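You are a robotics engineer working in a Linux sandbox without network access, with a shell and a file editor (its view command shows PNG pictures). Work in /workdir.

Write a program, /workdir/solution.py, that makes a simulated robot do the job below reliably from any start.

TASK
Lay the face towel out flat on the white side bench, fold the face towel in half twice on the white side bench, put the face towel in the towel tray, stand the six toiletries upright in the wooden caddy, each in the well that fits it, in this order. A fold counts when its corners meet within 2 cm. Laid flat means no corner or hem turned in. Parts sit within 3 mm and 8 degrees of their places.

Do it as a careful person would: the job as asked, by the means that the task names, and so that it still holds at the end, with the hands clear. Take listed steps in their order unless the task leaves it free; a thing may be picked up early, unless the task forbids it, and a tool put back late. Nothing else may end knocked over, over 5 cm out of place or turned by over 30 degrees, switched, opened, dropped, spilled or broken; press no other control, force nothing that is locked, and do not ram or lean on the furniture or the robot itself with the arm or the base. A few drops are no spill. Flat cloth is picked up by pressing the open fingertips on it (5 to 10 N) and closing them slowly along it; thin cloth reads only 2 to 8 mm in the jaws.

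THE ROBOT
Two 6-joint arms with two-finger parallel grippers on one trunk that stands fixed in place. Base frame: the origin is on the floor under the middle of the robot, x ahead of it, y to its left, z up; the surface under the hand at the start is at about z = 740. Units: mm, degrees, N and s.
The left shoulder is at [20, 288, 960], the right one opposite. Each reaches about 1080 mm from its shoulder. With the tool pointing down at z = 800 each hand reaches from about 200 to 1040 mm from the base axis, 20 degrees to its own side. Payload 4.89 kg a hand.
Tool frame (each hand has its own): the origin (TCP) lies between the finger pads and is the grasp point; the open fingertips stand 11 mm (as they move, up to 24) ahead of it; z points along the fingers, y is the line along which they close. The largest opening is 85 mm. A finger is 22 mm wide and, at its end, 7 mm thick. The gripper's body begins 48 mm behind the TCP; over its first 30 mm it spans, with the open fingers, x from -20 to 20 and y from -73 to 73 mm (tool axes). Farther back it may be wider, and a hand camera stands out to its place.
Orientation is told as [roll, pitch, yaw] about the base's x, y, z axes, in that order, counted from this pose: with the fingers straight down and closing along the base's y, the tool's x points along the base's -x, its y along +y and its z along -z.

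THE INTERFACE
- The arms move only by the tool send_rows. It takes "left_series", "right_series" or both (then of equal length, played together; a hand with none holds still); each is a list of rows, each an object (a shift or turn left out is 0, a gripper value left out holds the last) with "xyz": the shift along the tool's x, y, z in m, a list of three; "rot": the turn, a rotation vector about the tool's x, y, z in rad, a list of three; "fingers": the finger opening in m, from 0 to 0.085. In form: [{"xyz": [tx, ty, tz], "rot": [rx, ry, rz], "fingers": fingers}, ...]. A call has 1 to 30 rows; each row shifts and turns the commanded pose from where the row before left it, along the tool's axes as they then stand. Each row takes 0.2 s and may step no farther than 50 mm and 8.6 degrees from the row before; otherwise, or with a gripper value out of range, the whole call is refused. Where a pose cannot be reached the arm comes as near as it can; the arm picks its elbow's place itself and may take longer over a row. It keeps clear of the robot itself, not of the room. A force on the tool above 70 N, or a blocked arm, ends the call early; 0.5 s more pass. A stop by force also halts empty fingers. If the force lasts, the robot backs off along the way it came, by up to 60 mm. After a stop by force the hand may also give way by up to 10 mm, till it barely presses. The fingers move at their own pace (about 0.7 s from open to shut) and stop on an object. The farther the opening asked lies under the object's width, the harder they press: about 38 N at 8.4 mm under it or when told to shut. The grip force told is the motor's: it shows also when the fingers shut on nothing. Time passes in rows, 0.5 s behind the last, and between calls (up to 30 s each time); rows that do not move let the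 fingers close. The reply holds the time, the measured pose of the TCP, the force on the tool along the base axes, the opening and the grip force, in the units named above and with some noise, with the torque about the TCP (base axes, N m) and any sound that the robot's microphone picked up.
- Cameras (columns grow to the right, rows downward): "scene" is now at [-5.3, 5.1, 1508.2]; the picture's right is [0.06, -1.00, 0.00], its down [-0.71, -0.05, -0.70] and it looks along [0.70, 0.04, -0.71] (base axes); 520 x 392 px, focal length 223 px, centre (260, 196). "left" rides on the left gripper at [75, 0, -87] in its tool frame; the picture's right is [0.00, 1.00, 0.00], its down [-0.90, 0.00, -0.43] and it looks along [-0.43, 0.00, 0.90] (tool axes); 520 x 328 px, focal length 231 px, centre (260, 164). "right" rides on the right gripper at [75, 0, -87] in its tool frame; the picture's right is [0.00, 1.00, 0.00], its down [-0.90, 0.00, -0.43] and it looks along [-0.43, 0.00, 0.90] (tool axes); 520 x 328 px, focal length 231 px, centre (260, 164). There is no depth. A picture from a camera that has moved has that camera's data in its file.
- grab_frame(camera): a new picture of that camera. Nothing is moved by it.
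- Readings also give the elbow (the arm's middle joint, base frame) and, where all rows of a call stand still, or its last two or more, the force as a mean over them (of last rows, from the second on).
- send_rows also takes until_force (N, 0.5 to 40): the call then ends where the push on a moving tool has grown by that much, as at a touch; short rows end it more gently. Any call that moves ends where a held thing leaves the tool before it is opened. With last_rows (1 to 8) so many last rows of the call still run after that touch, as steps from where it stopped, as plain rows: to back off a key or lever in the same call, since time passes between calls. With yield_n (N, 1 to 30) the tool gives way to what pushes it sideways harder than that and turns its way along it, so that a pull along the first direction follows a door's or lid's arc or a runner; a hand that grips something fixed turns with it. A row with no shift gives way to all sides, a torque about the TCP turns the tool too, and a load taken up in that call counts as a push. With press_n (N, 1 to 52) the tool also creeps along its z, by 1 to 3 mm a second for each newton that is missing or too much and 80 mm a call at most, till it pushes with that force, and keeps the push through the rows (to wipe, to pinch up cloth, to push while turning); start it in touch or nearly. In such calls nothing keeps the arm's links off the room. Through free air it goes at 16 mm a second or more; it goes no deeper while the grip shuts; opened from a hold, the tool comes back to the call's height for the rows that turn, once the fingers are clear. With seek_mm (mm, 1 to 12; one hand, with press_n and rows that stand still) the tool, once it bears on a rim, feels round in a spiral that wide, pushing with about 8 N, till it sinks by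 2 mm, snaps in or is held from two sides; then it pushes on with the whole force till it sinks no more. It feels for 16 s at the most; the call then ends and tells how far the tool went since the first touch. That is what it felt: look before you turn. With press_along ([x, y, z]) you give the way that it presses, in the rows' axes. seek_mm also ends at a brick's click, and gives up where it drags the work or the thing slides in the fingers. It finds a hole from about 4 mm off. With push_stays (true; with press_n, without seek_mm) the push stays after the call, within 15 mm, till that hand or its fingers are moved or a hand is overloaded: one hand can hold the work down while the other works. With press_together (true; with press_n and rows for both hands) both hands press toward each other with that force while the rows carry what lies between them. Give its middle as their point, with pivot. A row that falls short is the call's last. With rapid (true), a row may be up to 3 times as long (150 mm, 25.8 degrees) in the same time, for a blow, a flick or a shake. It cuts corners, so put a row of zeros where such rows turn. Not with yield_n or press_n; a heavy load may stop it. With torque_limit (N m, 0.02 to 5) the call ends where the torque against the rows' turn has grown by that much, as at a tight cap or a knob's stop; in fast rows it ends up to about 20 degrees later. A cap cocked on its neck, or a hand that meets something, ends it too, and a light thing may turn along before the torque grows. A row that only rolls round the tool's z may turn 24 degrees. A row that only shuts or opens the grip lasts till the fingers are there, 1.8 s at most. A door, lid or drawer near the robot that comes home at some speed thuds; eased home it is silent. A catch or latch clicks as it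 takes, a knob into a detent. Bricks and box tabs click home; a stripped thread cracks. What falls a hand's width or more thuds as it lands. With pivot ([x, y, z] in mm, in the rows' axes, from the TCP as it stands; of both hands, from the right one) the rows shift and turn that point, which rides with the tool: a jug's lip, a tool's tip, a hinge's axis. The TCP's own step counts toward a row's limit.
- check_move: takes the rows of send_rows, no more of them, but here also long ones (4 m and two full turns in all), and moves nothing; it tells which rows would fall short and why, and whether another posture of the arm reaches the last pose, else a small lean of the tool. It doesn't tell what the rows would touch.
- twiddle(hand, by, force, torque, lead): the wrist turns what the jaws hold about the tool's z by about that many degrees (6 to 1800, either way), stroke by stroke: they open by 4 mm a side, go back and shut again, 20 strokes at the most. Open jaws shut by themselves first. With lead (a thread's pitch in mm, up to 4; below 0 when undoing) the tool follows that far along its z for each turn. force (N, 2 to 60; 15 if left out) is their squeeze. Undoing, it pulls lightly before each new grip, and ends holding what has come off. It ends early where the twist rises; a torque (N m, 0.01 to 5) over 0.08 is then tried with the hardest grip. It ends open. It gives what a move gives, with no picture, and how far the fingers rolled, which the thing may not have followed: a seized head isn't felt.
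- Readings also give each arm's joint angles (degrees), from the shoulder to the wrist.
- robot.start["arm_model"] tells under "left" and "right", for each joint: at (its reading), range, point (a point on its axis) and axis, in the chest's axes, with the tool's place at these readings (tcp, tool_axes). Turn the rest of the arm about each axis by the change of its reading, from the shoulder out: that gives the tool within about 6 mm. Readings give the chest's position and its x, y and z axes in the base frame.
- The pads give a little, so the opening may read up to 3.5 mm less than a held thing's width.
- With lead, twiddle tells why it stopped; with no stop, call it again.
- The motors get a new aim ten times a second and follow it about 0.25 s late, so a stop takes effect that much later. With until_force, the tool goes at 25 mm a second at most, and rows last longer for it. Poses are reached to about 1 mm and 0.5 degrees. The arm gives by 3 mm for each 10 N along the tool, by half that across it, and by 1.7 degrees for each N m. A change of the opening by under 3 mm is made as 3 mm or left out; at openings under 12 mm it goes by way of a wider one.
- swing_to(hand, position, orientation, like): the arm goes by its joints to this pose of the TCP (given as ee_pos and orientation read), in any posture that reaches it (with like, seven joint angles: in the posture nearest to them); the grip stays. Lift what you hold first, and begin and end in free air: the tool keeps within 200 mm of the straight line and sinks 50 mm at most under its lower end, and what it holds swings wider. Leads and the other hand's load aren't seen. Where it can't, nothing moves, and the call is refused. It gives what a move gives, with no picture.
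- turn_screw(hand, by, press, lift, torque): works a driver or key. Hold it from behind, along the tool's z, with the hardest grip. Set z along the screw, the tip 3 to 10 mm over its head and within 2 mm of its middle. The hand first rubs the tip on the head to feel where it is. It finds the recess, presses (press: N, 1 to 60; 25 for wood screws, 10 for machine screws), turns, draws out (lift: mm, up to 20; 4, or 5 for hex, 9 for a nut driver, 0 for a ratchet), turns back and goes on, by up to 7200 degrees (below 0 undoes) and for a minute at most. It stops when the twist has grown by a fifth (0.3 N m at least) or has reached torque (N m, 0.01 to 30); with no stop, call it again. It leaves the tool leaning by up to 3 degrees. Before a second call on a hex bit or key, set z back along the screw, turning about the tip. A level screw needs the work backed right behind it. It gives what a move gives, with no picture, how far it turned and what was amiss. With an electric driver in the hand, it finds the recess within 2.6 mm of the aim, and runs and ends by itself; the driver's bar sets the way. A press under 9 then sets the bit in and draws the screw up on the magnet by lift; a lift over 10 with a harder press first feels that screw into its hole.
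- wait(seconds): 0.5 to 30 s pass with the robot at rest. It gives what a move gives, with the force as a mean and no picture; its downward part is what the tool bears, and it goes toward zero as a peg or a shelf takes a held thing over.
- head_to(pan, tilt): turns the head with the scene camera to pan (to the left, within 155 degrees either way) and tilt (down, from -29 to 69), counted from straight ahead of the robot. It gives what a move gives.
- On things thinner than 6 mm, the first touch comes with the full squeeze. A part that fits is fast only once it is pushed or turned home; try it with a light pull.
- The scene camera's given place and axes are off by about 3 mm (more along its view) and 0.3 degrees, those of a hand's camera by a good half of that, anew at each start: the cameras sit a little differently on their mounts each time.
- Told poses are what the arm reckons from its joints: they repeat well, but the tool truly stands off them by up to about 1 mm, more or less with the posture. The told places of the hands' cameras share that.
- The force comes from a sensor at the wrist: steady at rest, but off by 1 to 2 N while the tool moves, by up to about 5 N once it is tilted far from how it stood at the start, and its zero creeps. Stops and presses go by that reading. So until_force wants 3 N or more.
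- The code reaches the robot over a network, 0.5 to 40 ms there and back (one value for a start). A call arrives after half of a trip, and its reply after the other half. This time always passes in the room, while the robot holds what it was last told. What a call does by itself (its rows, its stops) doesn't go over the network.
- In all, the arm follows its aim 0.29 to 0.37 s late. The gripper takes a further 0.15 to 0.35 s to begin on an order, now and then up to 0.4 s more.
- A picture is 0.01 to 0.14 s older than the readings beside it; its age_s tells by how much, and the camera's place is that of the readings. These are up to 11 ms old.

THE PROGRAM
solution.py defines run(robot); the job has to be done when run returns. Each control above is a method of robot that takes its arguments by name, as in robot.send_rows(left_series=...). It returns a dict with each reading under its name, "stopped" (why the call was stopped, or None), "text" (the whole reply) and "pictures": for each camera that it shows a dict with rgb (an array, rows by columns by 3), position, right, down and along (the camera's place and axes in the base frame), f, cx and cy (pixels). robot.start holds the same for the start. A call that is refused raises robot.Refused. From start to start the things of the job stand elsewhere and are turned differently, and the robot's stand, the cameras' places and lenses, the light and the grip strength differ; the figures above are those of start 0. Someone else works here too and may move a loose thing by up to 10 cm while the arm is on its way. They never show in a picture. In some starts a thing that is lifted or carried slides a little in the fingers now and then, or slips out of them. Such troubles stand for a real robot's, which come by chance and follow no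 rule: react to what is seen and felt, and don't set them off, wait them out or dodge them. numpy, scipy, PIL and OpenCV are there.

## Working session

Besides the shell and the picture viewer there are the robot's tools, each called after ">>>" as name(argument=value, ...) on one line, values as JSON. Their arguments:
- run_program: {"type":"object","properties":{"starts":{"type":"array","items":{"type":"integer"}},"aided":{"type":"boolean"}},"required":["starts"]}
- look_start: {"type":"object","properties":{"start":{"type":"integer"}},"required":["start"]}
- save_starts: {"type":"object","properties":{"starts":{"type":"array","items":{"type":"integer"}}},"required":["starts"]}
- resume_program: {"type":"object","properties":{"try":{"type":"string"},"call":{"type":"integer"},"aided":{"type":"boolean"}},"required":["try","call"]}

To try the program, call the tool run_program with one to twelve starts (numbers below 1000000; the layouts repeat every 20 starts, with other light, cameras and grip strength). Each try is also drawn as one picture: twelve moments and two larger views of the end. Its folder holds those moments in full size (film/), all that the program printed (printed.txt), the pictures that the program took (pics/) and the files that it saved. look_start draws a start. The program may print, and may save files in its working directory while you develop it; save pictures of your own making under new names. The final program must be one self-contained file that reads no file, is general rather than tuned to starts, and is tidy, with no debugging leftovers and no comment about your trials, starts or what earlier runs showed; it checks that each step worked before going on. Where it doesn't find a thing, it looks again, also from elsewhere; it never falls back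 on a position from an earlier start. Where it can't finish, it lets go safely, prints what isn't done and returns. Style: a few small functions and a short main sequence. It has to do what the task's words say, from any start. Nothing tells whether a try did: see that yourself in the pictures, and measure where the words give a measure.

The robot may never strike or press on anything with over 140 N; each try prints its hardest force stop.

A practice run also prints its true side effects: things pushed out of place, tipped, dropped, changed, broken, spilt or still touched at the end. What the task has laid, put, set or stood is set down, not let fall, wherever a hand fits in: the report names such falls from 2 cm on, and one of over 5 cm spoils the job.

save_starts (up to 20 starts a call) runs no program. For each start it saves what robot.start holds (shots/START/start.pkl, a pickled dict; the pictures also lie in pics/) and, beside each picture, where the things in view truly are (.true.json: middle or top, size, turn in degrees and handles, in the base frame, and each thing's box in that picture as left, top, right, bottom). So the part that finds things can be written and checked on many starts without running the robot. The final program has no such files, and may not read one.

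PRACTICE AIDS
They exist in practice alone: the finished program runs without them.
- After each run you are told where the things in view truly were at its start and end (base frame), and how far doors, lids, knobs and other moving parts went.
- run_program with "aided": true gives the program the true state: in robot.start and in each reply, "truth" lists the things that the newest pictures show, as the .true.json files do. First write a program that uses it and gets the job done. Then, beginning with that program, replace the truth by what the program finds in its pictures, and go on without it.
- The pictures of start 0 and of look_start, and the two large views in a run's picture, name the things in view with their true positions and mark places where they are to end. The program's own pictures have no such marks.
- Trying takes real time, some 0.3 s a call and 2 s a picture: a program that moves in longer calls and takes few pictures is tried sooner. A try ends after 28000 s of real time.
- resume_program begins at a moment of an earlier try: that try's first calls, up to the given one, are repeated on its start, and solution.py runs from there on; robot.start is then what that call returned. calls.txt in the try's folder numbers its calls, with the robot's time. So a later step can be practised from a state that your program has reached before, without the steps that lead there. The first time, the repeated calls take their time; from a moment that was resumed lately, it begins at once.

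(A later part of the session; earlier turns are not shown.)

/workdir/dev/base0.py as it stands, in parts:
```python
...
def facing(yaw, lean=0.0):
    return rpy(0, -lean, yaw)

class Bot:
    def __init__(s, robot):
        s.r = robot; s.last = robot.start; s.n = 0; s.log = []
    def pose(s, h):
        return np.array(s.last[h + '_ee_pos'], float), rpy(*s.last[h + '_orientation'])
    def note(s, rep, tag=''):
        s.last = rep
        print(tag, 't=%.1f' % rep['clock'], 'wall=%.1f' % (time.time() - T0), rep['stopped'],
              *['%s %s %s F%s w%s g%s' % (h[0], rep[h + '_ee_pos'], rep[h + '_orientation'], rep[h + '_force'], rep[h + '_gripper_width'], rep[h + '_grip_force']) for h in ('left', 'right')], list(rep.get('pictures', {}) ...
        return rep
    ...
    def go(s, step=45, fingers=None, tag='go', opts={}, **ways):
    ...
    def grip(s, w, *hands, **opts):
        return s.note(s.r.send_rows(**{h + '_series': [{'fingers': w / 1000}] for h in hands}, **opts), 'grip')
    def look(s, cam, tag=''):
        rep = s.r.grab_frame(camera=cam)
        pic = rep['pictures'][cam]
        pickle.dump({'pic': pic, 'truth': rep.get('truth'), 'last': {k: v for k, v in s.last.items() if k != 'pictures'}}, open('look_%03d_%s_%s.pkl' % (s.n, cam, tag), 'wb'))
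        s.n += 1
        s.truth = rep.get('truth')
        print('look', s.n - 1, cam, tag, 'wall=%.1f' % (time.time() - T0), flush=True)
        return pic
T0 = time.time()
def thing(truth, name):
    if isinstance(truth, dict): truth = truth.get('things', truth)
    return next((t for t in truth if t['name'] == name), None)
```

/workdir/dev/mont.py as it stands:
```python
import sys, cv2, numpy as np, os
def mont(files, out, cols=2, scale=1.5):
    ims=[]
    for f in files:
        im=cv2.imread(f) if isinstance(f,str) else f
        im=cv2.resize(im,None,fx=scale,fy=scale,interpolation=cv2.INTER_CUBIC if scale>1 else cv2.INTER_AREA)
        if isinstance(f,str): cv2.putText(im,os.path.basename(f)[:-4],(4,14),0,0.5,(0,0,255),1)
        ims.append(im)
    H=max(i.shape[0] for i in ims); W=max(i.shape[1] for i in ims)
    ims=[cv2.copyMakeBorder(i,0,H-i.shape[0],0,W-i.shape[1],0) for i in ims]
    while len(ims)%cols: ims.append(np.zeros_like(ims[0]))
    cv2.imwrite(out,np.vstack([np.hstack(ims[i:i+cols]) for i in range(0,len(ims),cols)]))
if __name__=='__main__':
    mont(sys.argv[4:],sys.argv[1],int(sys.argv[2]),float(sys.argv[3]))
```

>>> run_program(starts=[3], aided=true)

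```text
start 3: the program ran to its end; ended at 27 s after 20 calls; force stops 0; side effects: face towel is still touched; picture: runs/003_start3/film.png
truly, at the start (base frame, mm): face towel middle [696.0, 48.0, 763.0], its own corners [[782.0, 131.0, 745.0], [707.0, 14.0, 744.0], [763.0, 14.0, 758.0], [584.0, 152.0, 743.0]], 24% lying open; towel tray top [715.0, 317.0, 744.0], turned -93.0 degrees; wooden caddy middle [845.0, -333.0, 751.0], turned 69.0 degrees; toner bottle middle [554.0, -411.0, 782.0], turned 21.0 degrees; face oil bottle middle [548.0, -347.0, 777.0], turned -160.0 degrees; mask brush middle [714.0, -237.0, 779.0], turned -75.0 degrees; mask jar middle [673.0, -420.0, 758.0], turned 98.0 degrees; wrapped face soap middle [665.0, -162.0, 759.0], turned 151.0 degrees; balm stick middle [576.0, -176.0, 767.0], turned 95.0 degrees; towel tray middle [715.0, 317.0, 751.0], turned -93.0 degrees; pink pyjama shorts middle [621.0, -566.0, 781.0], its own corners (two of the hem, then the upper outer ends) [[577.0, -551.0, 745.0], [585.0, -662.0, 746.0], [698.0, -666.0, 745.0], [721.0, -537.0, 747.0]], the middle of its top edge [649.0, -632.0, 745.0], 17% lying open; washing basket middle [625.0, -586.0, 780.0], turned -90.0 degrees; light switch rocker middle [985.0, 350.0, 1143.0], turned to 7.0 degrees (shut -7.0, open 7.0)
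truly, at the end (base frame, mm): face towel middle [688.0, 96.0, 988.0], its own corners [[675.0, 49.0, 882.0], [727.0, 61.0, 788.0], [659.0, 141.0, 971.0], [678.0, 65.0, 1169.0]], 13% lying open; white side bench top [747.0, 40.0, 740.0], turned 90.0 degrees; towel tray top [715.0, 317.0, 744.0], turned -93.0 degrees; wooden caddy middle [845.0, -333.0, 751.0], turned 69.0 degrees; toner bottle middle [554.0, -411.0, 782.0], turned 21.0 degrees; face oil bottle middle [548.0, -347.0, 777.0], turned -160.0 degrees; mask brush middle [714.0, -237.0, 779.0], turned -75.0 degrees; mask jar middle [673.0, -420.0, 758.0], turned 98.0 degrees; wrapped face soap middle [665.0, -162.0, 759.0], turned 151.0 degrees; balm stick middle [576.0, -176.0, 767.0], turned 95.0 degrees; pink pyjama shorts middle [621.0, -566.0, 781.0], its own corners (two of the hem, then the upper outer ends) [[577.0, -551.0, 745.0], [585.0, -662.0, 746.0], [698.0, -666.0, 745.0], [721.0, -537.0, 747.0]], the middle of its top edge [649.0, -632.0, 745.0], 17% lying open; light switch rocker middle [985.0, 350.0, 1143.0], turned to 7.0 degrees (shut -7.0, open 7.0); washing basket middle [625.0, -586.0, 780.0], turned -90.0 degrees
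truly, parts that move: light switch rocker turns from -7 (shut) to 7 (open) degrees: 7 at the start, 7 to 7 on the way, 7 at the end
-42.9] F[-0.3, 0.1, 1.3] w50.4 g0.1 r [559.6, -367.7, 1036.1] [0.1, -0.1, 0.0] F[-0.4, -0.1, 0.1] w85.1 g0.1 []
look 1 left  wall=4.0
   towel ([[782.0, 131.0, 745.0], [707.0, 14.0, 744.0], [763.0, 14.0, 758.0], [584.0, 152.0, 744.0]], 0.24, 799.0)
go t=4.5 wall=6.4 stopped in row 4 (left hand): the force on the tool changed by as much as was asked; the commanded pose now lies on the row's line, as far along as the tool got l [593.6, 144.0, 766.7] [0.3, -0.2, -42.9] F[-0.6, 0.1, 3.6] w50.4 g0.9 r [559.6, -367.7, 1036.1] [0.1, -0.1, 0.0] F[-0.4, 0.1, 0.0] w85.1 g0.0 []
 t=13.1 wall=28.1 None l [594.5, 144.2, 770.0] [0.1, -0.4, -42.5] F[0.3, 0.8, 6.8] w6.4 g5.6 r [559.5, -367.7, 1036.2] [0.1, -0.1, 0.0] F[-0.2, 0.0, 0.3] w85.1 g0.1 []
look 2 left  wall=29.0
   towel ([[782.0, 131.0, 745.0], [707.0, 14.0, 744.0], [762.0, 15.0, 759.0], [585.0, 154.0, 744.0]], 0.23, 799.0)
go t=15.0 wall=34.9 None l [591.2, 143.7, 796.4] [0.1, 0.3, -43.0] F[0.6, 0.3, -0.5] w2.9 g32.6 r [559.6, -367.7, 1036.1] [0.1, 0.0, 0.0] F[0.0, 0.0, 0.2] w85.1 g0.1 []
look 3 left  wall=35.6
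   towel ([[781.0, 131.0, 745.0], [707.0, 14.0, 744.0], [761.0, 16.0, 762.0], [580.0, 153.0, 771.0]], 0.24, 799.0)
go t=18.9 wall=44.4 None l [680.4, 80.2, 1200.3] [-0.1, 0.2, -0.4] F[-0.1, 0.3, -0.4] w2.9 g32.6 r [599.7, -200.2, 950.1] [59.9, -0.1, -0.4] F[0.3, 2.7, 1.2] w85.1 g0.2 []
look 4 left  wall=45.3
look 5 right  wall=45.7
look 6 scene  wall=46.3
   towel ([[653.0, 95.0, 886.0], [693.0, 26.0, 799.0], [737.0, 93.0, 972.0], [667.0, 79.0, 1167.0]], 0.13, 1187.0)
 t=21.4 wall=52.2 None l [680.4, 80.1, 1200.0] [-0.1, 0.3, 0.0] F[-0.3, 0.0, -0.8] w2.9 g32.9 r [599.6, -200.2, 950.2] [59.9, -0.1, -0.4] F[0.4, 2.8, 1.2] w85.1 g0.0 []
look 7 scene  wall=52.9
   towel ([[646.0, 101.0, 888.0], [679.0, 32.0, 799.0], [733.0, 94.0, 971.0], [667.0, 79.0, 1167.0]], 0.13, 1187.0)
go t=24.3 wall=59.6 None l [680.4, 80.1, 1200.0] [-0.1, 0.3, 0.0] F[0.0, 0.3, -0.4] w2.9 g32.9 r [680.1, -199.2, 949.9] [0.5, -60.1, 89.8] F[0.0, 3.1, 1.3] w85.1 g0.1 []
look 8 right  wall=60.4
   towel ([[647.0, 100.0, 887.0], [680.0, 30.0, 799.0], [734.0, 94.0, 971.0], [667.0, 80.0, 1167.0]], 0.13, 1187.0)
go t=27.0 wall=67.3 None l [680.9, 80.2, 1200.6] [0.0, 0.2, 79.6] F[0.2, 0.1, -0.8] w2.4 g32.9 r [680.2, -199.3, 949.9] [0.5, -60.1, 89.8] F[0.2, 3.2, 1.2] w85.1 g0.0 []
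look 9 right  wall=68.1
look 10 scene  wall=68.7
   towel ([[675.0, 48.0, 882.0], [727.0, 61.0, 788.0], [659.0, 141.0, 971.0], [677.0, 66.0, 1169.0]], 0.13, 1186.0)
```

```bash
cd /workdir/runs/003_start3/pics; python3 /workdir/dev/mont.py /workdir/v/m.png 3 1.1 $(ls *.png | grep -v ^000)
```

```text
(no output)
```

View /workdir/v/m.png

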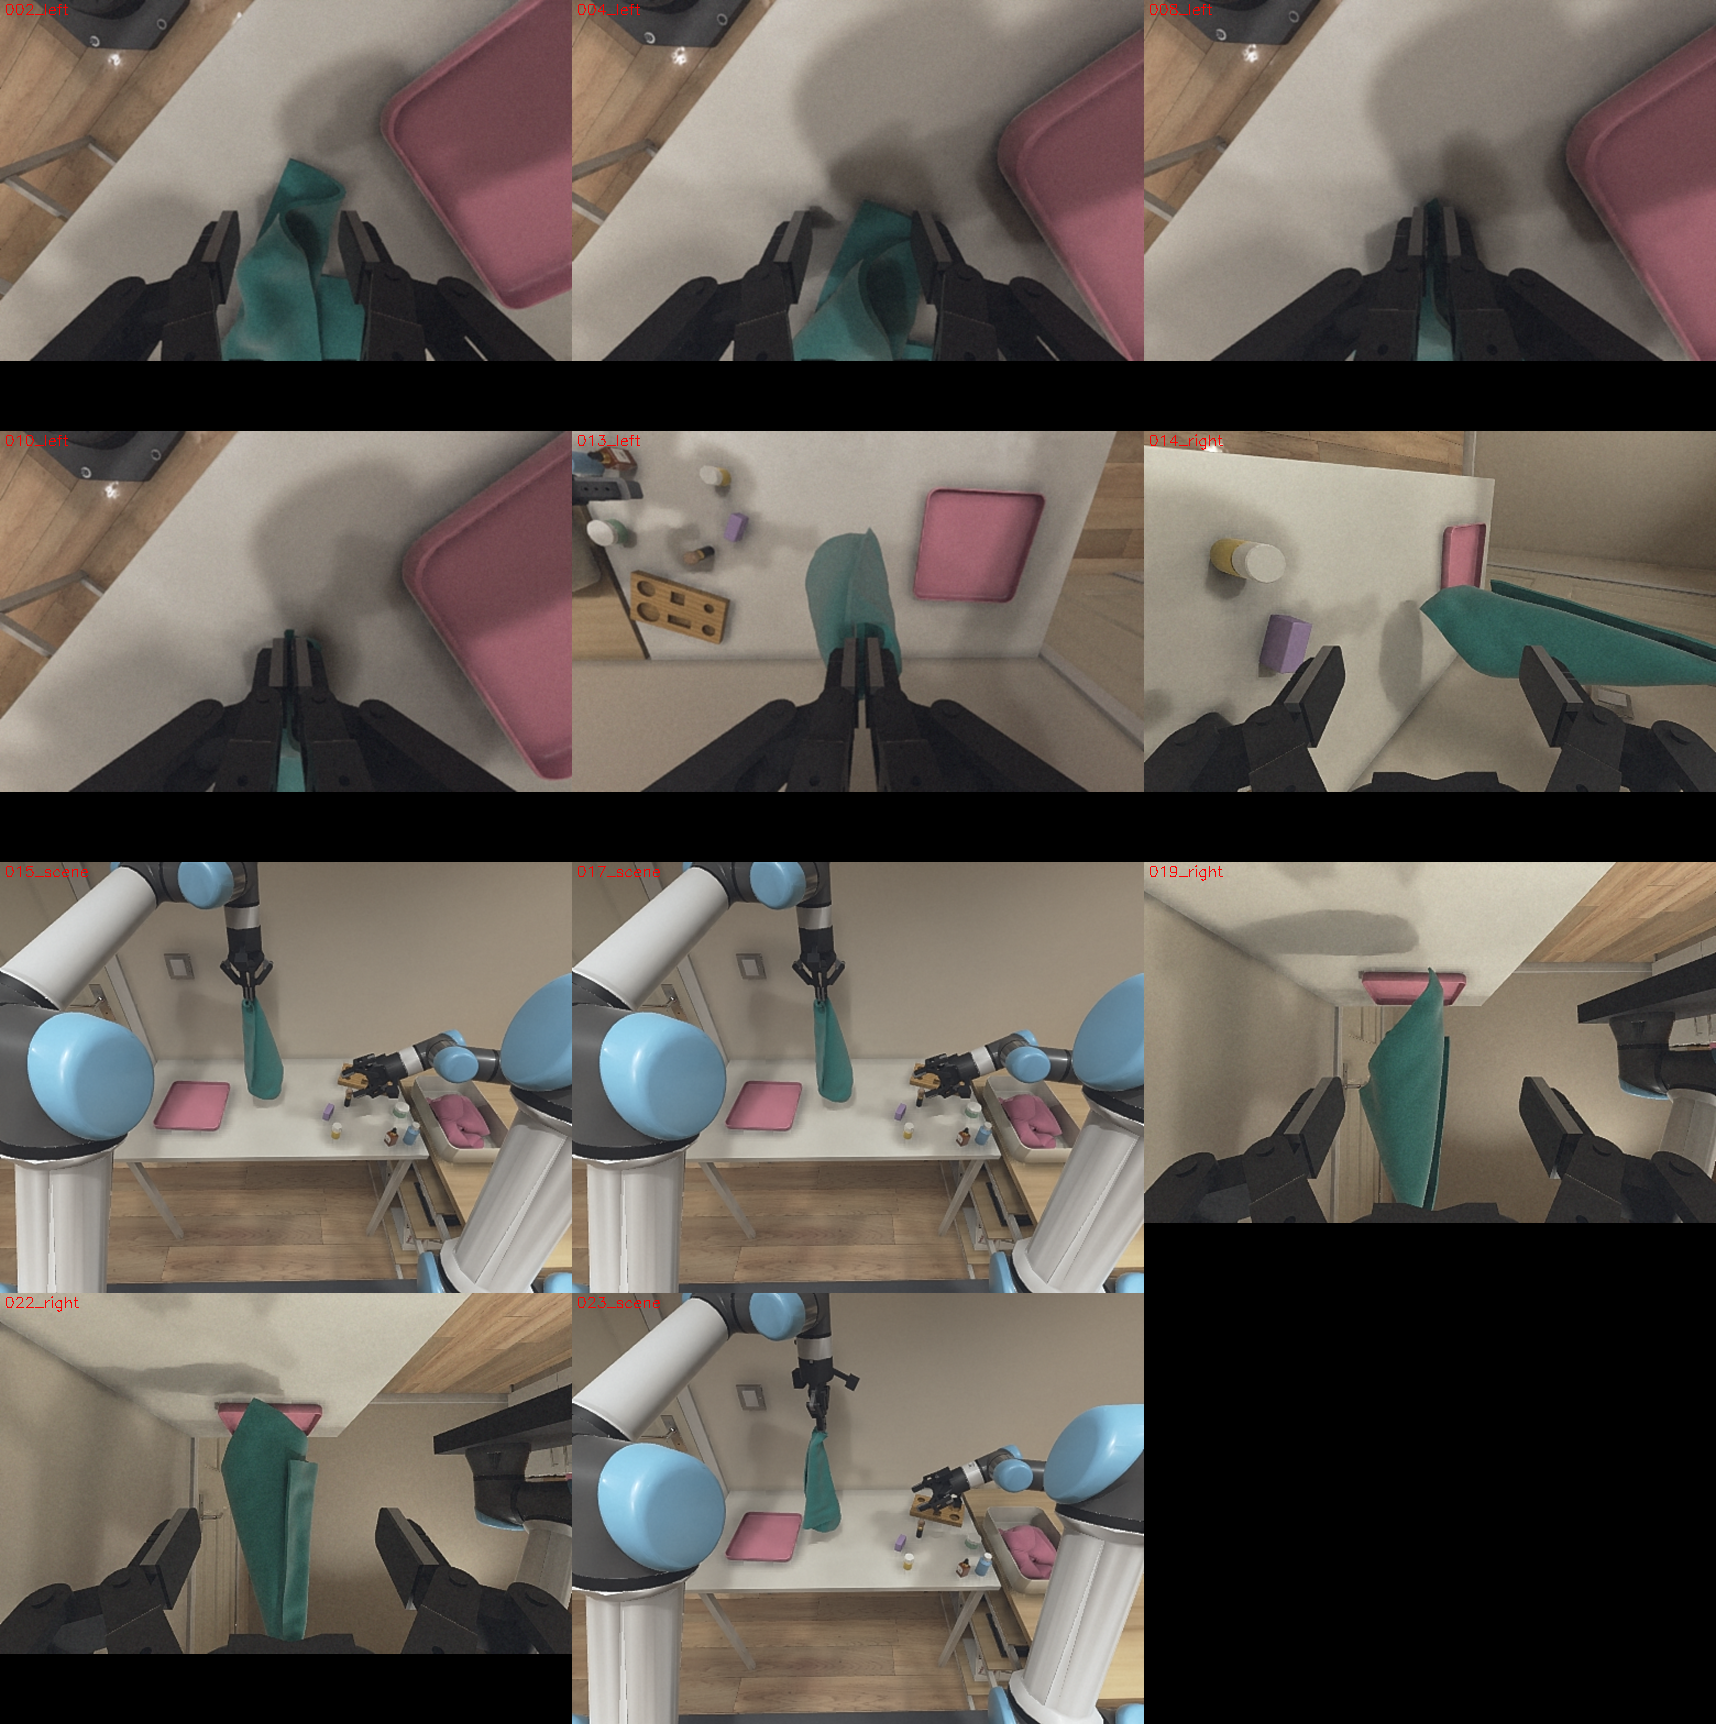

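```bash
cd /workdir/dev; cat > h.py <<'EOF'
def tip(w): return np.sqrt(57.15**2 - (w/2-5)**2) - 32.6
def tw(b):
    t = thing(b.truth, 'face towel'); print('   towel', t and (t['own_corners'], t['lies_open'], t['top_z'])); return t
def wrap(a, m=180): return (a + m / 2) % m - m / 2
def ang(d): return np.degrees(np.arctan2(d[1], d[0]))
def unit(d): return np.array(d) / np.linalg.norm(d)
def pinch(b, w=50, N=7, **at):
    b.go(fingers=w, **{h: [([*p, 830], facing(y))] for h, (p, y) in at.items()})
    b.go(step=25, **{h: [([*p, 740 + tip(w) + 8], facing(y))] for h, (p, y) in at.items()})
    b.note(b.r.send_rows(press_n=N, **{h + '_series': [{}] * 4 for h in at}), 'press')
    ws = list(np.linspace(w, 0, 9)[1:]) + [0, 0]
    b.note(b.r.send_rows(press_n=N, **{h + '_series': [{'fingers': x / 1000, 'xyz': [0.00001, 0, 0]} for x in ws] for h in at}), 'close')
EOF
cat > e3.py <<'EOF'
def run(robot):
    b = Bot(robot)
    t = thing(robot.start['truth'], 'face towel')
    m = np.array(t['centre'])
    c = np.array(t['own_corners'][0]); d = unit((m - c)[:2]); yl = wrap(ang(d)); pl = c[:2] + d * 12
    c = np.array(t['own_corners'][3]); d = unit((m - c)[:2]); yr = wrap(ang(d)); pr = c[:2] + d * 12
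    b.go(left=[([800, 160, 950], facing(yl))], right=[([560, -50, 950], facing(yr))])
    pinch(b, left=(pl, yl), right=(pr, yr))
    b.look('left'); b.look('right'); b.look('scene'); tw(b)
    b.go(step=20, left=[([*pl, 900], facing(yl))], right=[([*pr, 900], facing(yr))])
    b.look('scene'); tw(b)
    b.go(step=25, left=[([700, 160, 1090], facing(0))], right=[([620, -40, 1090], facing(0))])
    b.look('scene'); tw(b)
    for half in (120, 130, 135, 140):
        b.go(step=25, left=[([600, 40 + half, 1090], facing(0))], right=[([600, 40 - half, 1090], facing(0))])
        b.look('scene'); tw(b)
        if b.last['left_force'][1] < -3: break
    b.look('left'); b.look('right')
    both = lambda *pts: dict(left=[([x, 40 + half, z], facing(0)) for x, z in pts], right=[([x, 40 - half, z], facing(0)) for x, z in pts])
    b.go(step=30, **both((450, 1090), (450, 820)))
    b.look('scene'); tw(b)
    b.go(step=20, **both((650, 790)))
    b.look('scene'); tw(b)
    b.go(step=20, **both((880, 775)))
    b.look('scene'); b.look('left'); b.look('right'); tw(b)
    b.grip(40, 'left', 'right')
    b.look('left'); b.look('right'); tw(b)
    b.go(step=20, **both((890, 850)))
    b.go(left=[([720, 40, 980], facing(0, -20))], right=[([600, -350, 980], facing(0))], fingers=85)
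    b.look('left'); tw(b)
EOF
cat base0.py h.py e3.py > ../solution.py
cat > show.sh <<'EOF'
#!/bin/bash
# show.sh run cols scale [pattern]
cd /workdir/runs/$1*/pics; python3 /workdir/dev/mont.py /workdir/v/m.png ${2:-3} ${3:-1} $(ls *.png | grep -v ^000 | grep -E "${4:-.}")
EOF
chmod +x show.sh
```

```text
(no output)
```

>>> run_program(starts=[3], aided=true)

```text
start 3: the program ran to its end; ended at 34 s after 36 calls; force stops 0; side effects: none; picture: runs/004_start3/film.png
truly, at the start (base frame, mm): face towel middle [696.0, 48.0, 763.0], its own corners [[782.0, 131.0, 745.0], [707.0, 14.0, 744.0], [763.0, 14.0, 758.0], [584.0, 152.0, 743.0]], 24% lying open; towel tray top [715.0, 317.0, 744.0], turned -93.0 degrees; wooden caddy middle [845.0, -333.0, 751.0], turned 69.0 degrees; toner bottle middle [554.0, -411.0, 782.0], turned 21.0 degrees; face oil bottle middle [548.0, -347.0, 777.0], turned -160.0 degrees; mask brush middle [714.0, -237.0, 779.0], turned -75.0 degrees; mask jar middle [673.0, -420.0, 758.0], turned 98.0 degrees; wrapped face soap middle [665.0, -162.0, 759.0], turned 151.0 degrees; balm stick middle [576.0, -176.0, 767.0], turned 95.0 degrees; towel tray middle [715.0, 317.0, 751.0], turned -93.0 degrees; pink pyjama shorts middle [621.0, -566.0, 781.0], its own corners (two of the hem, then the upper outer ends) [[577.0, -551.0, 745.0], [585.0, -662.0, 746.0], [698.0, -666.0, 745.0], [721.0, -537.0, 747.0]], the middle of its top edge [649.0, -632.0, 745.0], 17% lying open; washing basket middle [625.0, -586.0, 780.0], turned -90.0 degrees; light switch rocker middle [985.0, 350.0, 1143.0], turned to 7.0 degrees (shut -7.0, open 7.0)
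truly, at the end (base frame, mm): face towel middle [696.0, 48.0, 763.0], its own corners [[782.0, 131.0, 745.0], [707.0, 14.0, 744.0], [763.0, 14.0, 758.0], [584.0, 152.0, 743.0]], 24% lying open; towel tray top [715.0, 317.0, 744.0], turned -93.0 degrees; wooden caddy middle [845.0, -333.0, 751.0], turned 69.0 degrees; toner bottle middle [554.0, -411.0, 782.0], turned 21.0 degrees; face oil bottle middle [548.0, -347.0, 777.0], turned -160.0 degrees; mask brush middle [714.0, -237.0, 779.0], turned -75.0 degrees; mask jar middle [673.0, -420.0, 758.0], turned 98.0 degrees; wrapped face soap middle [665.0, -162.0, 759.0], turned 151.0 degrees; balm stick middle [576.0, -176.0, 767.0], turned 95.0 degrees; pink pyjama shorts middle [621.0, -566.0, 781.0], its own corners (two of the hem, then the upper outer ends) [[577.0, -551.0, 745.0], [585.0, -662.0, 746.0], [698.0, -666.0, 745.0], [721.0, -537.0, 747.0]], the middle of its top edge [649.0, -632.0, 745.0], 17% lying open; washing basket middle [625.0, -586.0, 780.0], turned -90.0 degrees; towel tray middle [715.0, 317.0, 751.0], turned -93.0 degrees; light switch rocker middle [985.0, 350.0, 1143.0], turned to 7.0 degrees (shut -7.0, open 7.0)
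truly, parts that move: light switch rocker turns from -7 (shut) to 7 (open) degrees: 7 at the start, 7 to 7 on the way, 7 at the end
[584.0, 152.0, 743.0]], 0.24, 799.0)
go t=17.1 wall=20.0 None l [599.1, 174.9, 1089.6] [-0.2, -0.4, 0.0] F[-0.6, -0.2, 0.1] w0.0 g23.5 r [600.4, -95.0, 1090.4] [-0.4, -0.2, -0.1] F[-0.5, 0.0, 0.3] w0.0 g25.1 []
look 7 scene  wall=20.7
   towel ([[782.0, 131.0, 745.0], [707.0, 14.0, 744.0], [763.0, 14.0, 758.0], [584.0, 152.0, 743.0]], 0.24, 799.0)
go t=18.0 wall=21.7 None l [600.3, 180.0, 1089.7] [-0.2, 0.1, 0.0] F[-0.2, -0.3, 0.2] w0.0 g23.7 r [600.2, -100.3, 1089.1] [0.2, 0.3, -0.1] F[0.2, 0.0, 0.1] w0.0 g24.3 []
look 8 scene  wall=22.3
   towel ([[782.0, 131.0, 745.0], [707.0, 14.0, 744.0], [763.0, 14.0, 758.0], [584.0, 152.0, 743.0]], 0.24, 799.0)
look 9 left  wall=22.7
look 10 right  wall=23.1
go t=21.7 wall=26.9 None l [449.1, 181.2, 820.5] [0.4, 0.2, 0.0] F[-0.3, 0.0, 0.0] w0.0 g23.4 r [450.8, -100.4, 819.8] [0.0, -0.1, -0.1] F[0.1, -0.1, 0.6] w0.0 g24.8 []
look 11 scene  wall=27.5
   towel ([[782.0, 131.0, 745.0], [707.0, 14.0, 744.0], [763.0, 14.0, 758.0], [584.0, 152.0, 743.0]], 0.24, 799.0)
go t=24.6 wall=30.4 None l [650.9, 180.4, 790.8] [-0.1, -0.1, 0.0] F[0.0, 0.3, -0.1] w0.0 g23.5 r [649.6, -99.2, 790.8] [0.0, 0.1, 0.4] F[-0.3, 0.0, 0.3] w0.0 g24.6 []
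look 12 scene  wall=31.1
   towel ([[782.0, 131.0, 745.0], [707.0, 14.0, 744.0], [763.0, 14.0, 758.0], [584.0, 152.0, 743.0]], 0.24, 799.0)
go t=27.6 wall=34.0 None l [879.6, 180.5, 774.7] [-0.1, 0.0, 0.0] F[-0.3, 0.7, 0.2] w0.0 g23.4 r [880.0, -100.0, 775.3] [0.0, -0.2, 0.0] F[-0.3, 0.2, 0.0] w0.0 g24.9 []
look 13 scene  wall=34.6
look 14 left  wall=35.0
look 15 right  wall=35.5
   towel ([[782.0, 131.0, 745.0], [707.0, 14.0, 744.0], [763.0, 14.0, 758.0], [584.0, 152.0, 743.0]], 0.24, 799.0)
grip t=29.1 wall=36.6 None l [879.6, 180.5, 775.7] [-0.1, -0.1, 0.0] F[-0.2, 0.3, 0.2] w40.0 g0.1 r [879.9, -100.1, 775.3] [0.0, -0.2, -0.1] F[-0.4, -0.2, 0.2] w40.0 g0.0 []
look 16 left  wall=37.2
look 17 right  wall=37.6
   towel ([[782.0, 131.0, 745.0], [707.0, 14.0, 744.0], [763.0, 14.0, 758.0], [584.0, 152.0, 743.0]], 0.24, 799.0)
go t=30.6 wall=38.9 None l [890.4, 180.4, 849.4] [-0.1, -0.1, 0.0] F[-0.4, 0.0, -0.3] w40.0 g0.0 r [890.1, -100.1, 849.8] [0.0, -0.2, -0.1] F[-0.9, -0.2, -0.2] w40.0 g0.1 []
go t=33.9 wall=41.6 None l [720.2, 38.9, 980.3] [0.3, 20.0, 0.1] F[-0.2, 0.3, 0.1] w85.1 g0.0 r [601.8, -350.2, 981.7] [0.0, 0.2, 0.0] F[0.2, 0.1, 0.3] w85.1 g0.0 []
look 18 left  wall=42.4
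   towel ([[782.0, 131.0, 745.0], [707.0, 14.0, 744.0], [763.0, 14.0, 758.0], [584.0, 152.0, 743.0]], 0.24, 799.0)
```

```bash
cd /workdir; cut -c1-260 runs/004*/printed.txt | grep -v ^look; dev/show.sh 004 4 0.8
```

```text
go t=2.4 wall=1.8 None l [800.1, 159.7, 949.0] [0.2, 0.0, 43.9] F[0.0, 0.6, 0.0] w85.1 g0.2 r [559.6, -49.5, 950.1] [0.0, 0.1, -43.2] F[-0.2, -0.4, -0.1] w85.1 g0.0 []
go t=4.2 wall=3.3 None l [779.6, 130.7, 856.6] [0.2, 0.0, 43.9] F[-0.3, 0.0, 0.3] w50.4 g0.1 r [586.6, 111.1, 849.5] [-0.1, 0.1, -42.7] F[-0.1, -0.9, 0.2] w50.4 g0.2 []
go t=5.0 wall=4.0 stopped in row 2 (left hand): the arm was blocked (arm near the other arm); the commanded pose is now the measured one l [779.6, 130.4, 856.0] [0.1, 0.0, 43.9] F[-0.2, 0.6, 0.5] w50.4 g0.2 r [587.2, 111.4, 848.8] [0.1, 0.1, -42.7] F[0.0, -0.3
press t=6.5 wall=5.2 None l [779.6, 130.5, 844.4] [0.2, 0.0, 43.9] F[0.0, 0.0, 0.2] w50.4 g0.1 r [587.0, 111.2, 837.8] [0.0, 0.1, -42.7] F[-0.3, 0.1, 0.3] w49.9 g0.1 []
close t=10.3 wall=9.0 None l [780.0, 130.4, 819.5] [0.2, 0.0, 43.9] F[-0.4, 0.5, 0.1] w0.0 g23.4 r [587.2, 111.5, 813.0] [0.1, 0.1, -42.7] F[-0.5, 0.1, 0.5] w0.0 g24.8 []
   towel ([[782.0, 131.0, 745.0], [707.0, 14.0, 744.0], [763.0, 14.0, 758.0], [584.0, 152.0, 743.0]], 0.24, 799.0)
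go t=11.2 wall=11.5 None l [779.0, 129.6, 826.5] [0.2, 0.0, 43.9] F[-0.1, 0.2, -0.3] w0.0 g23.8 r [587.1, 111.4, 813.9] [0.1, 0.1, -42.7] F[-0.3, -0.1, 0.5] w0.0 g24.3 []
   towel ([[782.0, 131.0, 745.0], [707.0, 14.0, 744.0], [763.0, 14.0, 758.0], [584.0, 152.0, 743.0]], 0.24, 799.0)
go t=12.1 wall=13.0 None l [776.4, 130.8, 835.2] [0.2, 0.0, 42.4] F[0.0, 0.1, -0.2] w0.0 g23.8 r [589.9, 99.8, 835.1] [0.1, 0.2, -39.4] F[-0.3, 0.3, 0.1] w0.0 g24.6 []
   towel ([[782.0, 131.0, 745.0], [707.0, 14.0, 744.0], [763.0, 14.0, 758.0], [584.0, 152.0, 743.0]], 0.24, 799.0)
go t=15.3 wall=16.8 None l [599.5, 160.6, 1090.1] [-0.2, 0.0, 0.0] F[-0.2, 0.3, -0.1] w0.0 g23.8 r [599.3, -79.5, 1089.8] [0.1, -0.2, 0.0] F[-0.4, 0.1, 0.4] w0.0 g24.8 []
   towel ([[782.0, 131.0, 745.0], [707.0, 14.0, 744.0], [763.0, 14.0, 758.0], [584.0, 152.0, 743.0]], 0.24, 799.0)
go t=16.2 wall=18.5 None l [600.4, 169.9, 1090.3] [0.3, 0.1, 0.0] F[-0.3, 0.0, 0.3] w0.0 g23.4 r [599.6, -89.9, 1090.1] [0.1, 0.2, 0.0] F[-0.4, -0.1, 0.9] w0.0 g24.6 []
   towel ([[782.0, 131.0, 745.0], [707.0, 14.0, 744.0], [763.0, 14.0, 758.0], [584.0, 152.0, 743.0]], 0.24, 799.0)
go t=17.1 wall=20.0 None l [599.1, 174.9, 1089.6] [-0.2, -0.4, 0.0] F[-0.6, -0.2, 0.1] w0.0 g23.5 r [600.4, -95.0, 1090.4] [-0.4, -0.2, -0.1] F[-0.5, 0.0, 0.3] w0.0 g25.1 []
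   towel ([[782.0, 131.0, 745.0], [707.0, 14.0, 744.0], [763.0, 14.0, 758.0], [584.0, 152.0, 743.0]], 0.24, 799.0)
go t=18.0 wall=21.7 None l [600.3, 180.0, 1089.7] [-0.2, 0.1, 0.0] F[-0.2, -0.3, 0.2] w0.0 g23.7 r [600.2, -100.3, 1089.1] [0.2, 0.3, -0.1] F[0.2, 0.0, 0.1] w0.0 g24.3 []
   towel ([[782.0, 131.0, 745.0], [707.0, 14.0, 744.0], [763.0, 14.0, 758.0], [584.0, 152.0, 743.0]], 0.24, 799.0)
go t=21.7 wall=26.9 None l [449.1, 181.2, 820.5] [0.4, 0.2, 0.0] F[-0.3, 0.0, 0.0] w0.0 g23.4 r [450.8, -100.4, 819.8] [0.0, -0.1, -0.1] F[0.1, -0.1, 0.6] w0.0 g24.8 []
   towel ([[782.0, 131.0, 745.0], [707.0, 14.0, 744.0], [763.0, 14.0, 758.0], [584.0, 152.0, 743.0]], 0.24, 799.0)
go t=24.6 wall=30.4 None l [650.9, 180.4, 790.8] [-0.1, -0.1, 0.0] F[0.0, 0.3, -0.1] w0.0 g23.5 r [649.6, -99.2, 790.8] [0.0, 0.1, 0.4] F[-0.3, 0.0, 0.3] w0.0 g24.6 []
   towel ([[782.0, 131.0, 745.0], [707.0, 14.0, 744.0], [763.0, 14.0, 758.0], [584.0, 152.0, 743.0]], 0.24, 799.0)
go t=27.6 wall=34.0 None l [879.6, 180.5, 774.7] [-0.1, 0.0, 0.0] F[-0.3, 0.7, 0.2] w0.0 g23.4 r [880.0, -100.0, 775.3] [0.0, -0.2, 0.0] F[-0.3, 0.2, 0.0] w0.0 g24.9 []
   towel ([[782.0, 131.0, 745.0], [707.0, 14.0, 744.0], [763.0, 14.0, 758.0], [584.0, 152.0, 743.0]], 0.24, 799.0)
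grip t=29.1 wall=36.6 None l [879.6, 180.5, 775.7] [-0.1, -0.1, 0.0] F[-0.2, 0.3, 0.2] w40.0 g0.1 r [879.9, -100.1, 775.3] [0.0, -0.2, -0.1] F[-0.4, -0.2, 0.2] w40.0 g0.0 []
   towel ([[782.0, 131.0, 745.0], [707.0, 14.0, 744.0], [763.0, 14.0, 758.0], [584.0, 152.0, 743.0]], 0.24, 799.0)
go t=30.6 wall=38.9 None l [890.4, 180.4, 849.4] [-0.1, -0.1, 0.0] F[-0.4, 0.0, -0.3] w40.0 g0.0 r [890.1, -100.1, 849.8] [0.0, -0.2, -0.1] F[-0.9, -0.2, -0.2] w40.0 g0.1 []
go t=33.9 wall=41.6 None l [720.2, 38.9, 980.3] [0.3, 20.0, 0.1] F[-0.2, 0.3, 0.1] w85.1 g0.0 r [601.8, -350.2, 981.7] [0.0, 0.2, 0.0] F[0.2, 0.1, 0.3] w85.1 g0.0 []
   towel ([[782.0, 131.0, 745.0], [707.0, 14.0, 744.0], [763.0, 14.0, 758.0], [584.0, 152.0, 743.0]], 0.24, 799.0)
```

View /workdir/v/m.png

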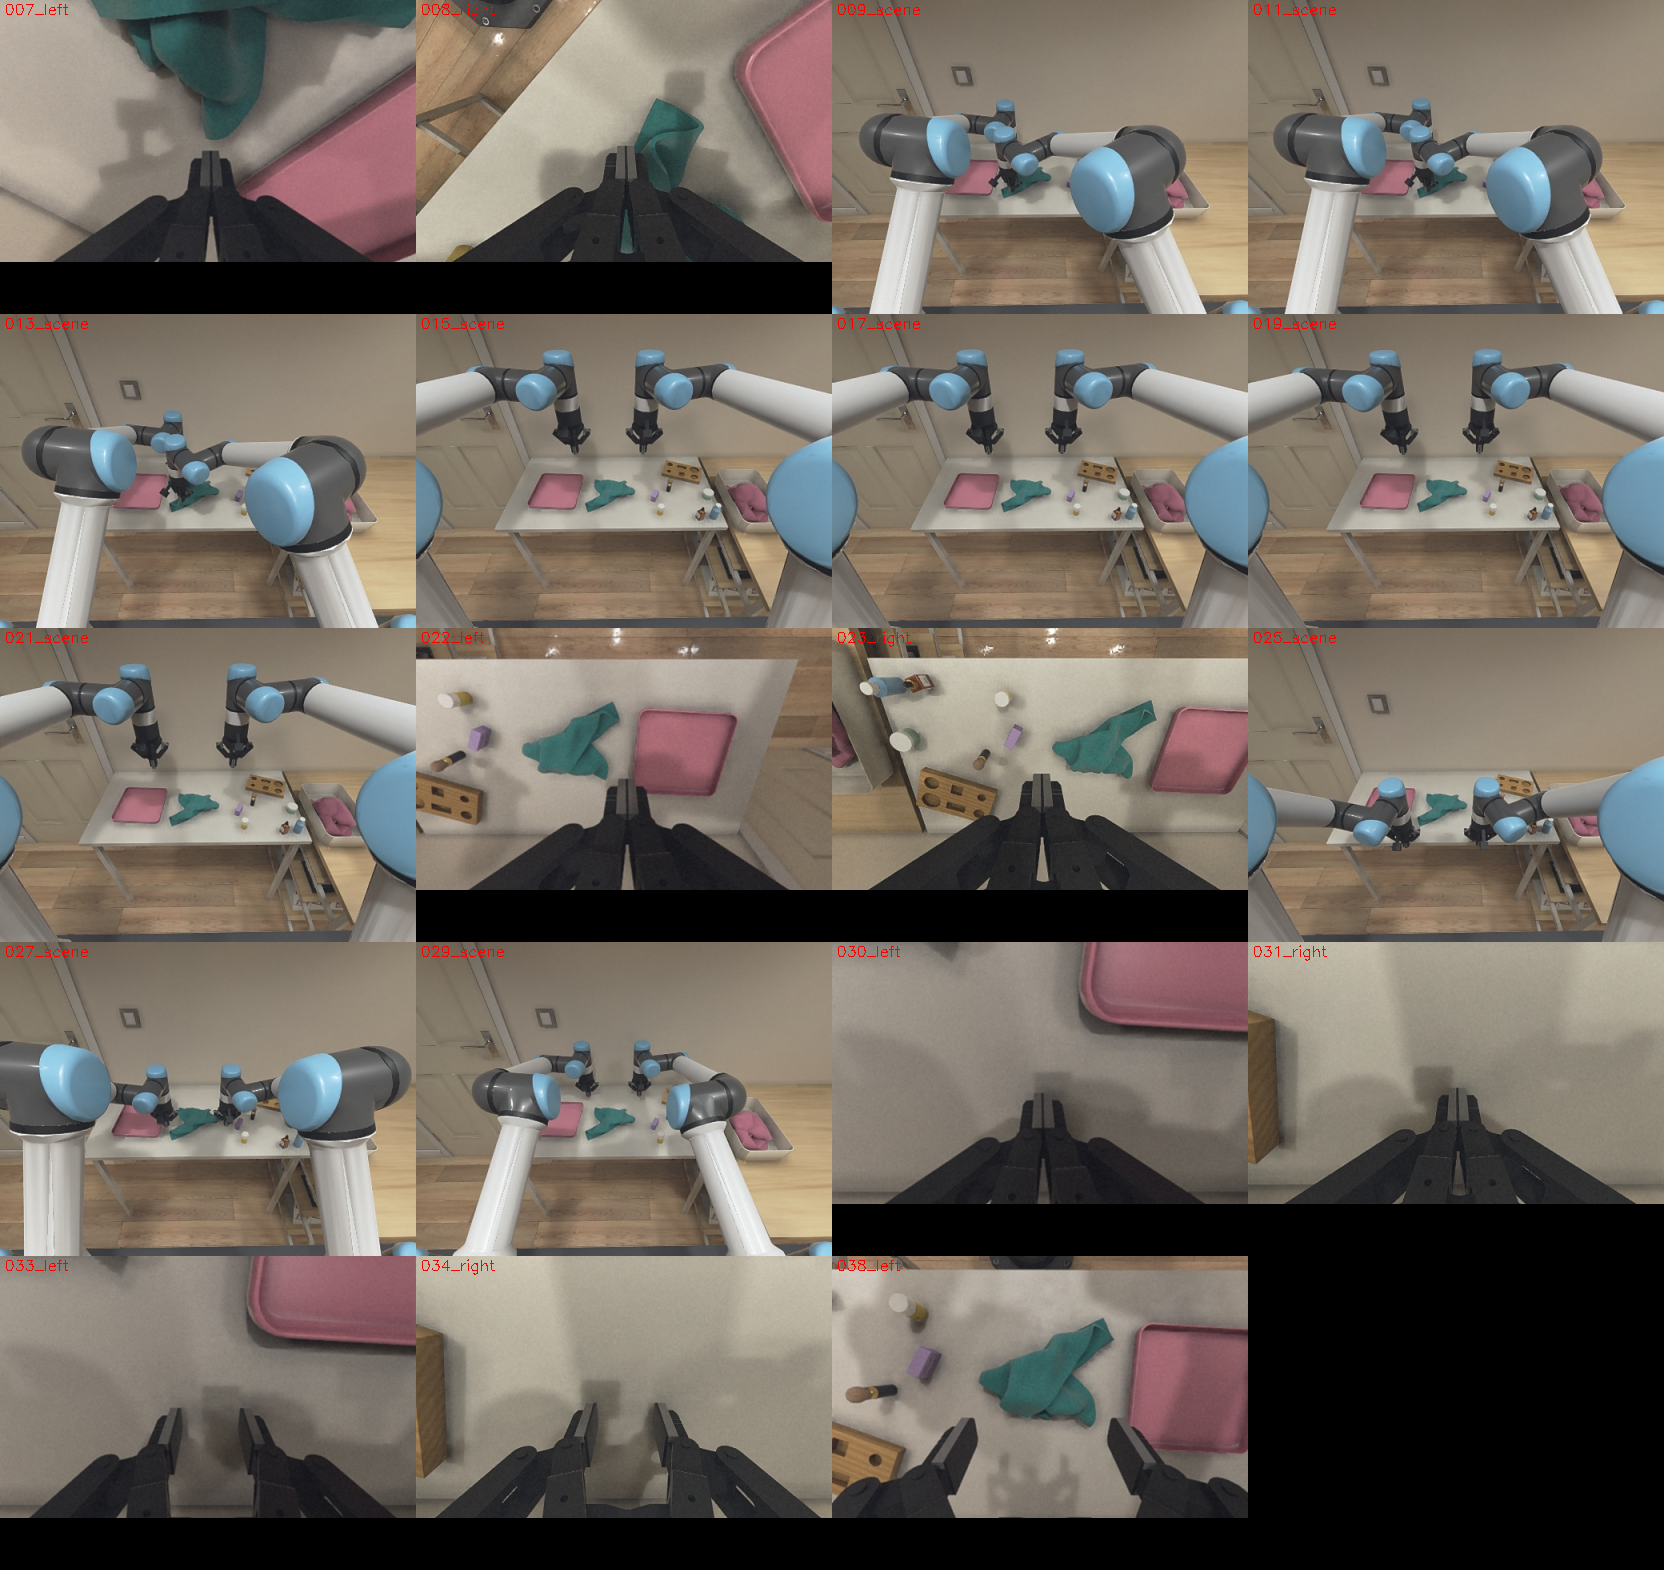

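```bash
cd /workdir/dev; python3 - <<'EOF'
s=open('base0.py').read()
s=s.replace("class Bot:","LOG = open('log.txt', 'w')\ndef log(*a, **k): print(*a, file=LOG, flush=True)\nclass Bot:")
s=s.replace("""print(tag, 't=%.1f' % rep['clock'], 'wall=%.1f' % (time.time() - T0), rep['stopped'],
              *['%s %s %s F%s w%s g%s' % (h[0], rep[h + '_ee_pos'], rep[h + '_orientation'], rep[h + '_force'], rep[h + '_gripper_width'], rep[h + '_grip_force']) for h in ('left', 'right')], list(rep.get('pictures', {})), flush=True)""",
"""f = lambda v, d=0: ','.join('%.*f' % (d, x) for x in v)
        log(tag, 't%.0f/%.0f' % (rep['clock'], time.time() - T0), (rep['stopped'] or '')[:110],
              *['|%s %s,%.1f %s F%s w%s' % (h[0], f(rep[h + '_ee_pos'][:2]), rep[h + '_ee_pos'][2], f(rep[h + '_orientation']), f(rep[h + '_force'], 1), rep[h + '_gripper_width']) for h in ('left', 'right')])""")
s=s.replace("        print('look', s.n - 1, cam, tag, 'wall=%.1f' % (time.time() - T0), flush=True)\n","")
open('base0.py','w').write(s)
EOF
cat > h.py <<'EOF'
def tip(w): return np.sqrt(57.15**2 - (w/2-5)**2) - 32.6
def tw(b):
    t = thing(b.truth, 'face towel'); log('   towel', t and str((t['own_corners'], t['lies_open'], t['top_z'])).replace('.0', '').replace(' ', '')); return t
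def wrap(a, m=180): return (a + m / 2) % m - m / 2
def ang(d): return np.degrees(np.arctan2(d[1], d[0]))
def unit(d): return np.array(d) / np.linalg.norm(d)
def tilt(R, toward, deg):
    return Rot.from_rotvec(np.radians(deg) * unit([-toward[1], toward[0], 0])).as_matrix() @ R
def at(p, R, w=0): return (np.array(p, float) - R[:, 2] * tip(w), R)
def pinch(b, w=50, N=7, **pts):
    b.go(fingers=w, **{h: [([*p, 830], facing(y))] for h, (p, y) in pts.items()})
    b.go(step=25, **{h: [([*p, 740 + tip(w) + 8], facing(y))] for h, (p, y) in pts.items()})
    b.note(b.r.send_rows(press_n=N, **{h + '_series': [{}] * 4 for h in pts}), 'press')
    ws = list(np.linspace(w, 0, 9)[1:]) + [0, 0]
    b.note(b.r.send_rows(press_n=N, **{h + '_series': [{'fingers': x / 1000, 'xyz': [0.00001, 0, 0]} for x in ws] for h in pts}), 'close')
EOF
cat > e3.py <<'EOF'
def run(robot):
    b = Bot(robot)
    t = thing(robot.start['truth'], 'face towel')
    m = np.array(t['centre'])
    c = np.array(t['own_corners'][3]); d = unit((m - c)[:2]); yl = wrap(ang(d)); pl = c[:2] + d * 12
    pinch(b, left=(pl, yl))
    b.go(step=20, left=[at([*pl, 760], facing(yl)), at([*pl, 780], tilt(facing(yl), [-1, 1], 25))])
    b.look('scene'); t = tw(b)
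    c = np.array(t['own_corners'][0]); d = unit((m - c)[:2]); yr = wrap(ang(d)); pr = c[:2] + d * 12
    b.go(right=[([*pr, 930], facing(yr))])
    pinch(b, right=(pr, yr))
    b.look('left'); b.look('right'); b.look('scene'); tw(b)
    b.go(step=20, left=[([*pl, 900], b.pose('left')[1])], right=[([*pr, 900], facing(yr))])
    b.go(step=25, left=[([600, 160, 1090], facing(0))], right=[([680, -20, 1090], facing(0))])
    b.look('scene'); tw(b)
    for half in (120, 130, 135, 140, 145):
        b.go(step=25, left=[([600, 40 + half, 1090], facing(0))], right=[([600, 40 - half, 1090], facing(0))])
        if b.last['left_force'][1] < -2: break
    b.look('scene'); tw(b)
    b.look('left'); b.look('right')
    both = lambda *pts: dict(left=[([x, 40 + half, z], facing(0)) for x, z in pts], right=[([x, 40 - half, z], facing(0)) for x, z in pts])
    b.go(step=30, **both((450, 1090), (450, 820)))
    b.look('scene'); tw(b)
    b.go(step=20, **both((650, 790)))
    b.look('scene'); tw(b)
    b.go(step=20, **both((880, 775)))
    b.look('scene'); b.look('left'); b.look('right'); tw(b)
    b.grip(40, 'left', 'right')
    b.look('left'); b.look('right'); tw(b)
    b.go(step=20, **both((890, 850)))
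    b.go(left=[([720, 40, 980], facing(0, -20))], right=[([600, -350, 980], facing(0))], fingers=85)
    b.look('left'); tw(b)
EOF
cat base0.py h.py e3.py > ../solution.py
```

```text
(no output)
```

>>> run_program(starts=[3], aided=true)

```text
start 3: the program ran to its end; ended at 47 s after 35 calls; force stops 0; side effects: none; picture: runs/005_start3/film.png
truly, at the start (base frame, mm): face towel middle [696.0, 48.0, 763.0], its own corners [[782.0, 131.0, 745.0], [707.0, 14.0, 744.0], [763.0, 14.0, 758.0], [584.0, 152.0, 743.0]], 24% lying open; towel tray top [715.0, 317.0, 744.0], turned -93.0 degrees; wooden caddy middle [845.0, -333.0, 751.0], turned 69.0 degrees; toner bottle middle [554.0, -411.0, 782.0], turned 21.0 degrees; face oil bottle middle [548.0, -347.0, 777.0], turned -160.0 degrees; mask brush middle [714.0, -237.0, 779.0], turned -75.0 degrees; mask jar middle [673.0, -420.0, 758.0], turned 98.0 degrees; wrapped face soap middle [665.0, -162.0, 759.0], turned 151.0 degrees; balm stick middle [576.0, -176.0, 767.0], turned 95.0 degrees; towel tray middle [715.0, 317.0, 751.0], turned -93.0 degrees; pink pyjama shorts middle [621.0, -566.0, 781.0], its own corners (two of the hem, then the upper outer ends) [[577.0, -551.0, 745.0], [585.0, -662.0, 746.0], [698.0, -666.0, 745.0], [721.0, -537.0, 747.0]], the middle of its top edge [649.0, -632.0, 745.0], 17% lying open; washing basket middle [625.0, -586.0, 780.0], turned -90.0 degrees; light switch rocker middle [985.0, 350.0, 1143.0], turned to 7.0 degrees (shut -7.0, open 7.0)
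truly, at the end (base frame, mm): face towel middle [780.0, 60.0, 747.0], its own corners [[881.0, -118.0, 743.0], [581.0, -22.0, 748.0], [717.0, 67.0, 748.0], [896.0, 185.0, 747.0]], 73% lying open; white side bench top [747.0, 40.0, 740.0], turned 90.0 degrees; towel tray top [715.0, 317.0, 744.0], turned -93.0 degrees; wooden caddy middle [845.0, -333.0, 751.0], turned 69.0 degrees; toner bottle middle [554.0, -411.0, 782.0], turned 21.0 degrees; face oil bottle middle [548.0, -347.0, 777.0], turned -160.0 degrees; mask brush middle [714.0, -237.0, 779.0], turned -75.0 degrees; mask jar middle [673.0, -420.0, 758.0], turned 98.0 degrees; wrapped face soap middle [665.0, -162.0, 759.0], turned 151.0 degrees; balm stick middle [576.0, -176.0, 767.0], turned 95.0 degrees; pink pyjama shorts middle [621.0, -566.0, 781.0], its own corners (two of the hem, then the upper outer ends) [[577.0, -551.0, 745.0], [585.0, -662.0, 746.0], [698.0, -666.0, 745.0], [721.0, -537.0, 747.0]], the middle of its top edge [649.0, -632.0, 745.0], 17% lying open; washing basket middle [625.0, -586.0, 780.0], turned -90.0 degrees; towel tray middle [715.0, 317.0, 751.0], turned -93.0 degrees; light switch rocker middle [985.0, 350.0, 1143.0], turned to 7.0 degrees (shut -7.0, open 7.0)
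truly, parts that move: light switch rocker turns from -7 (shut) to 7 (open) degrees: 7 at the start, 7 to 7 on the way, 7 at the end
```

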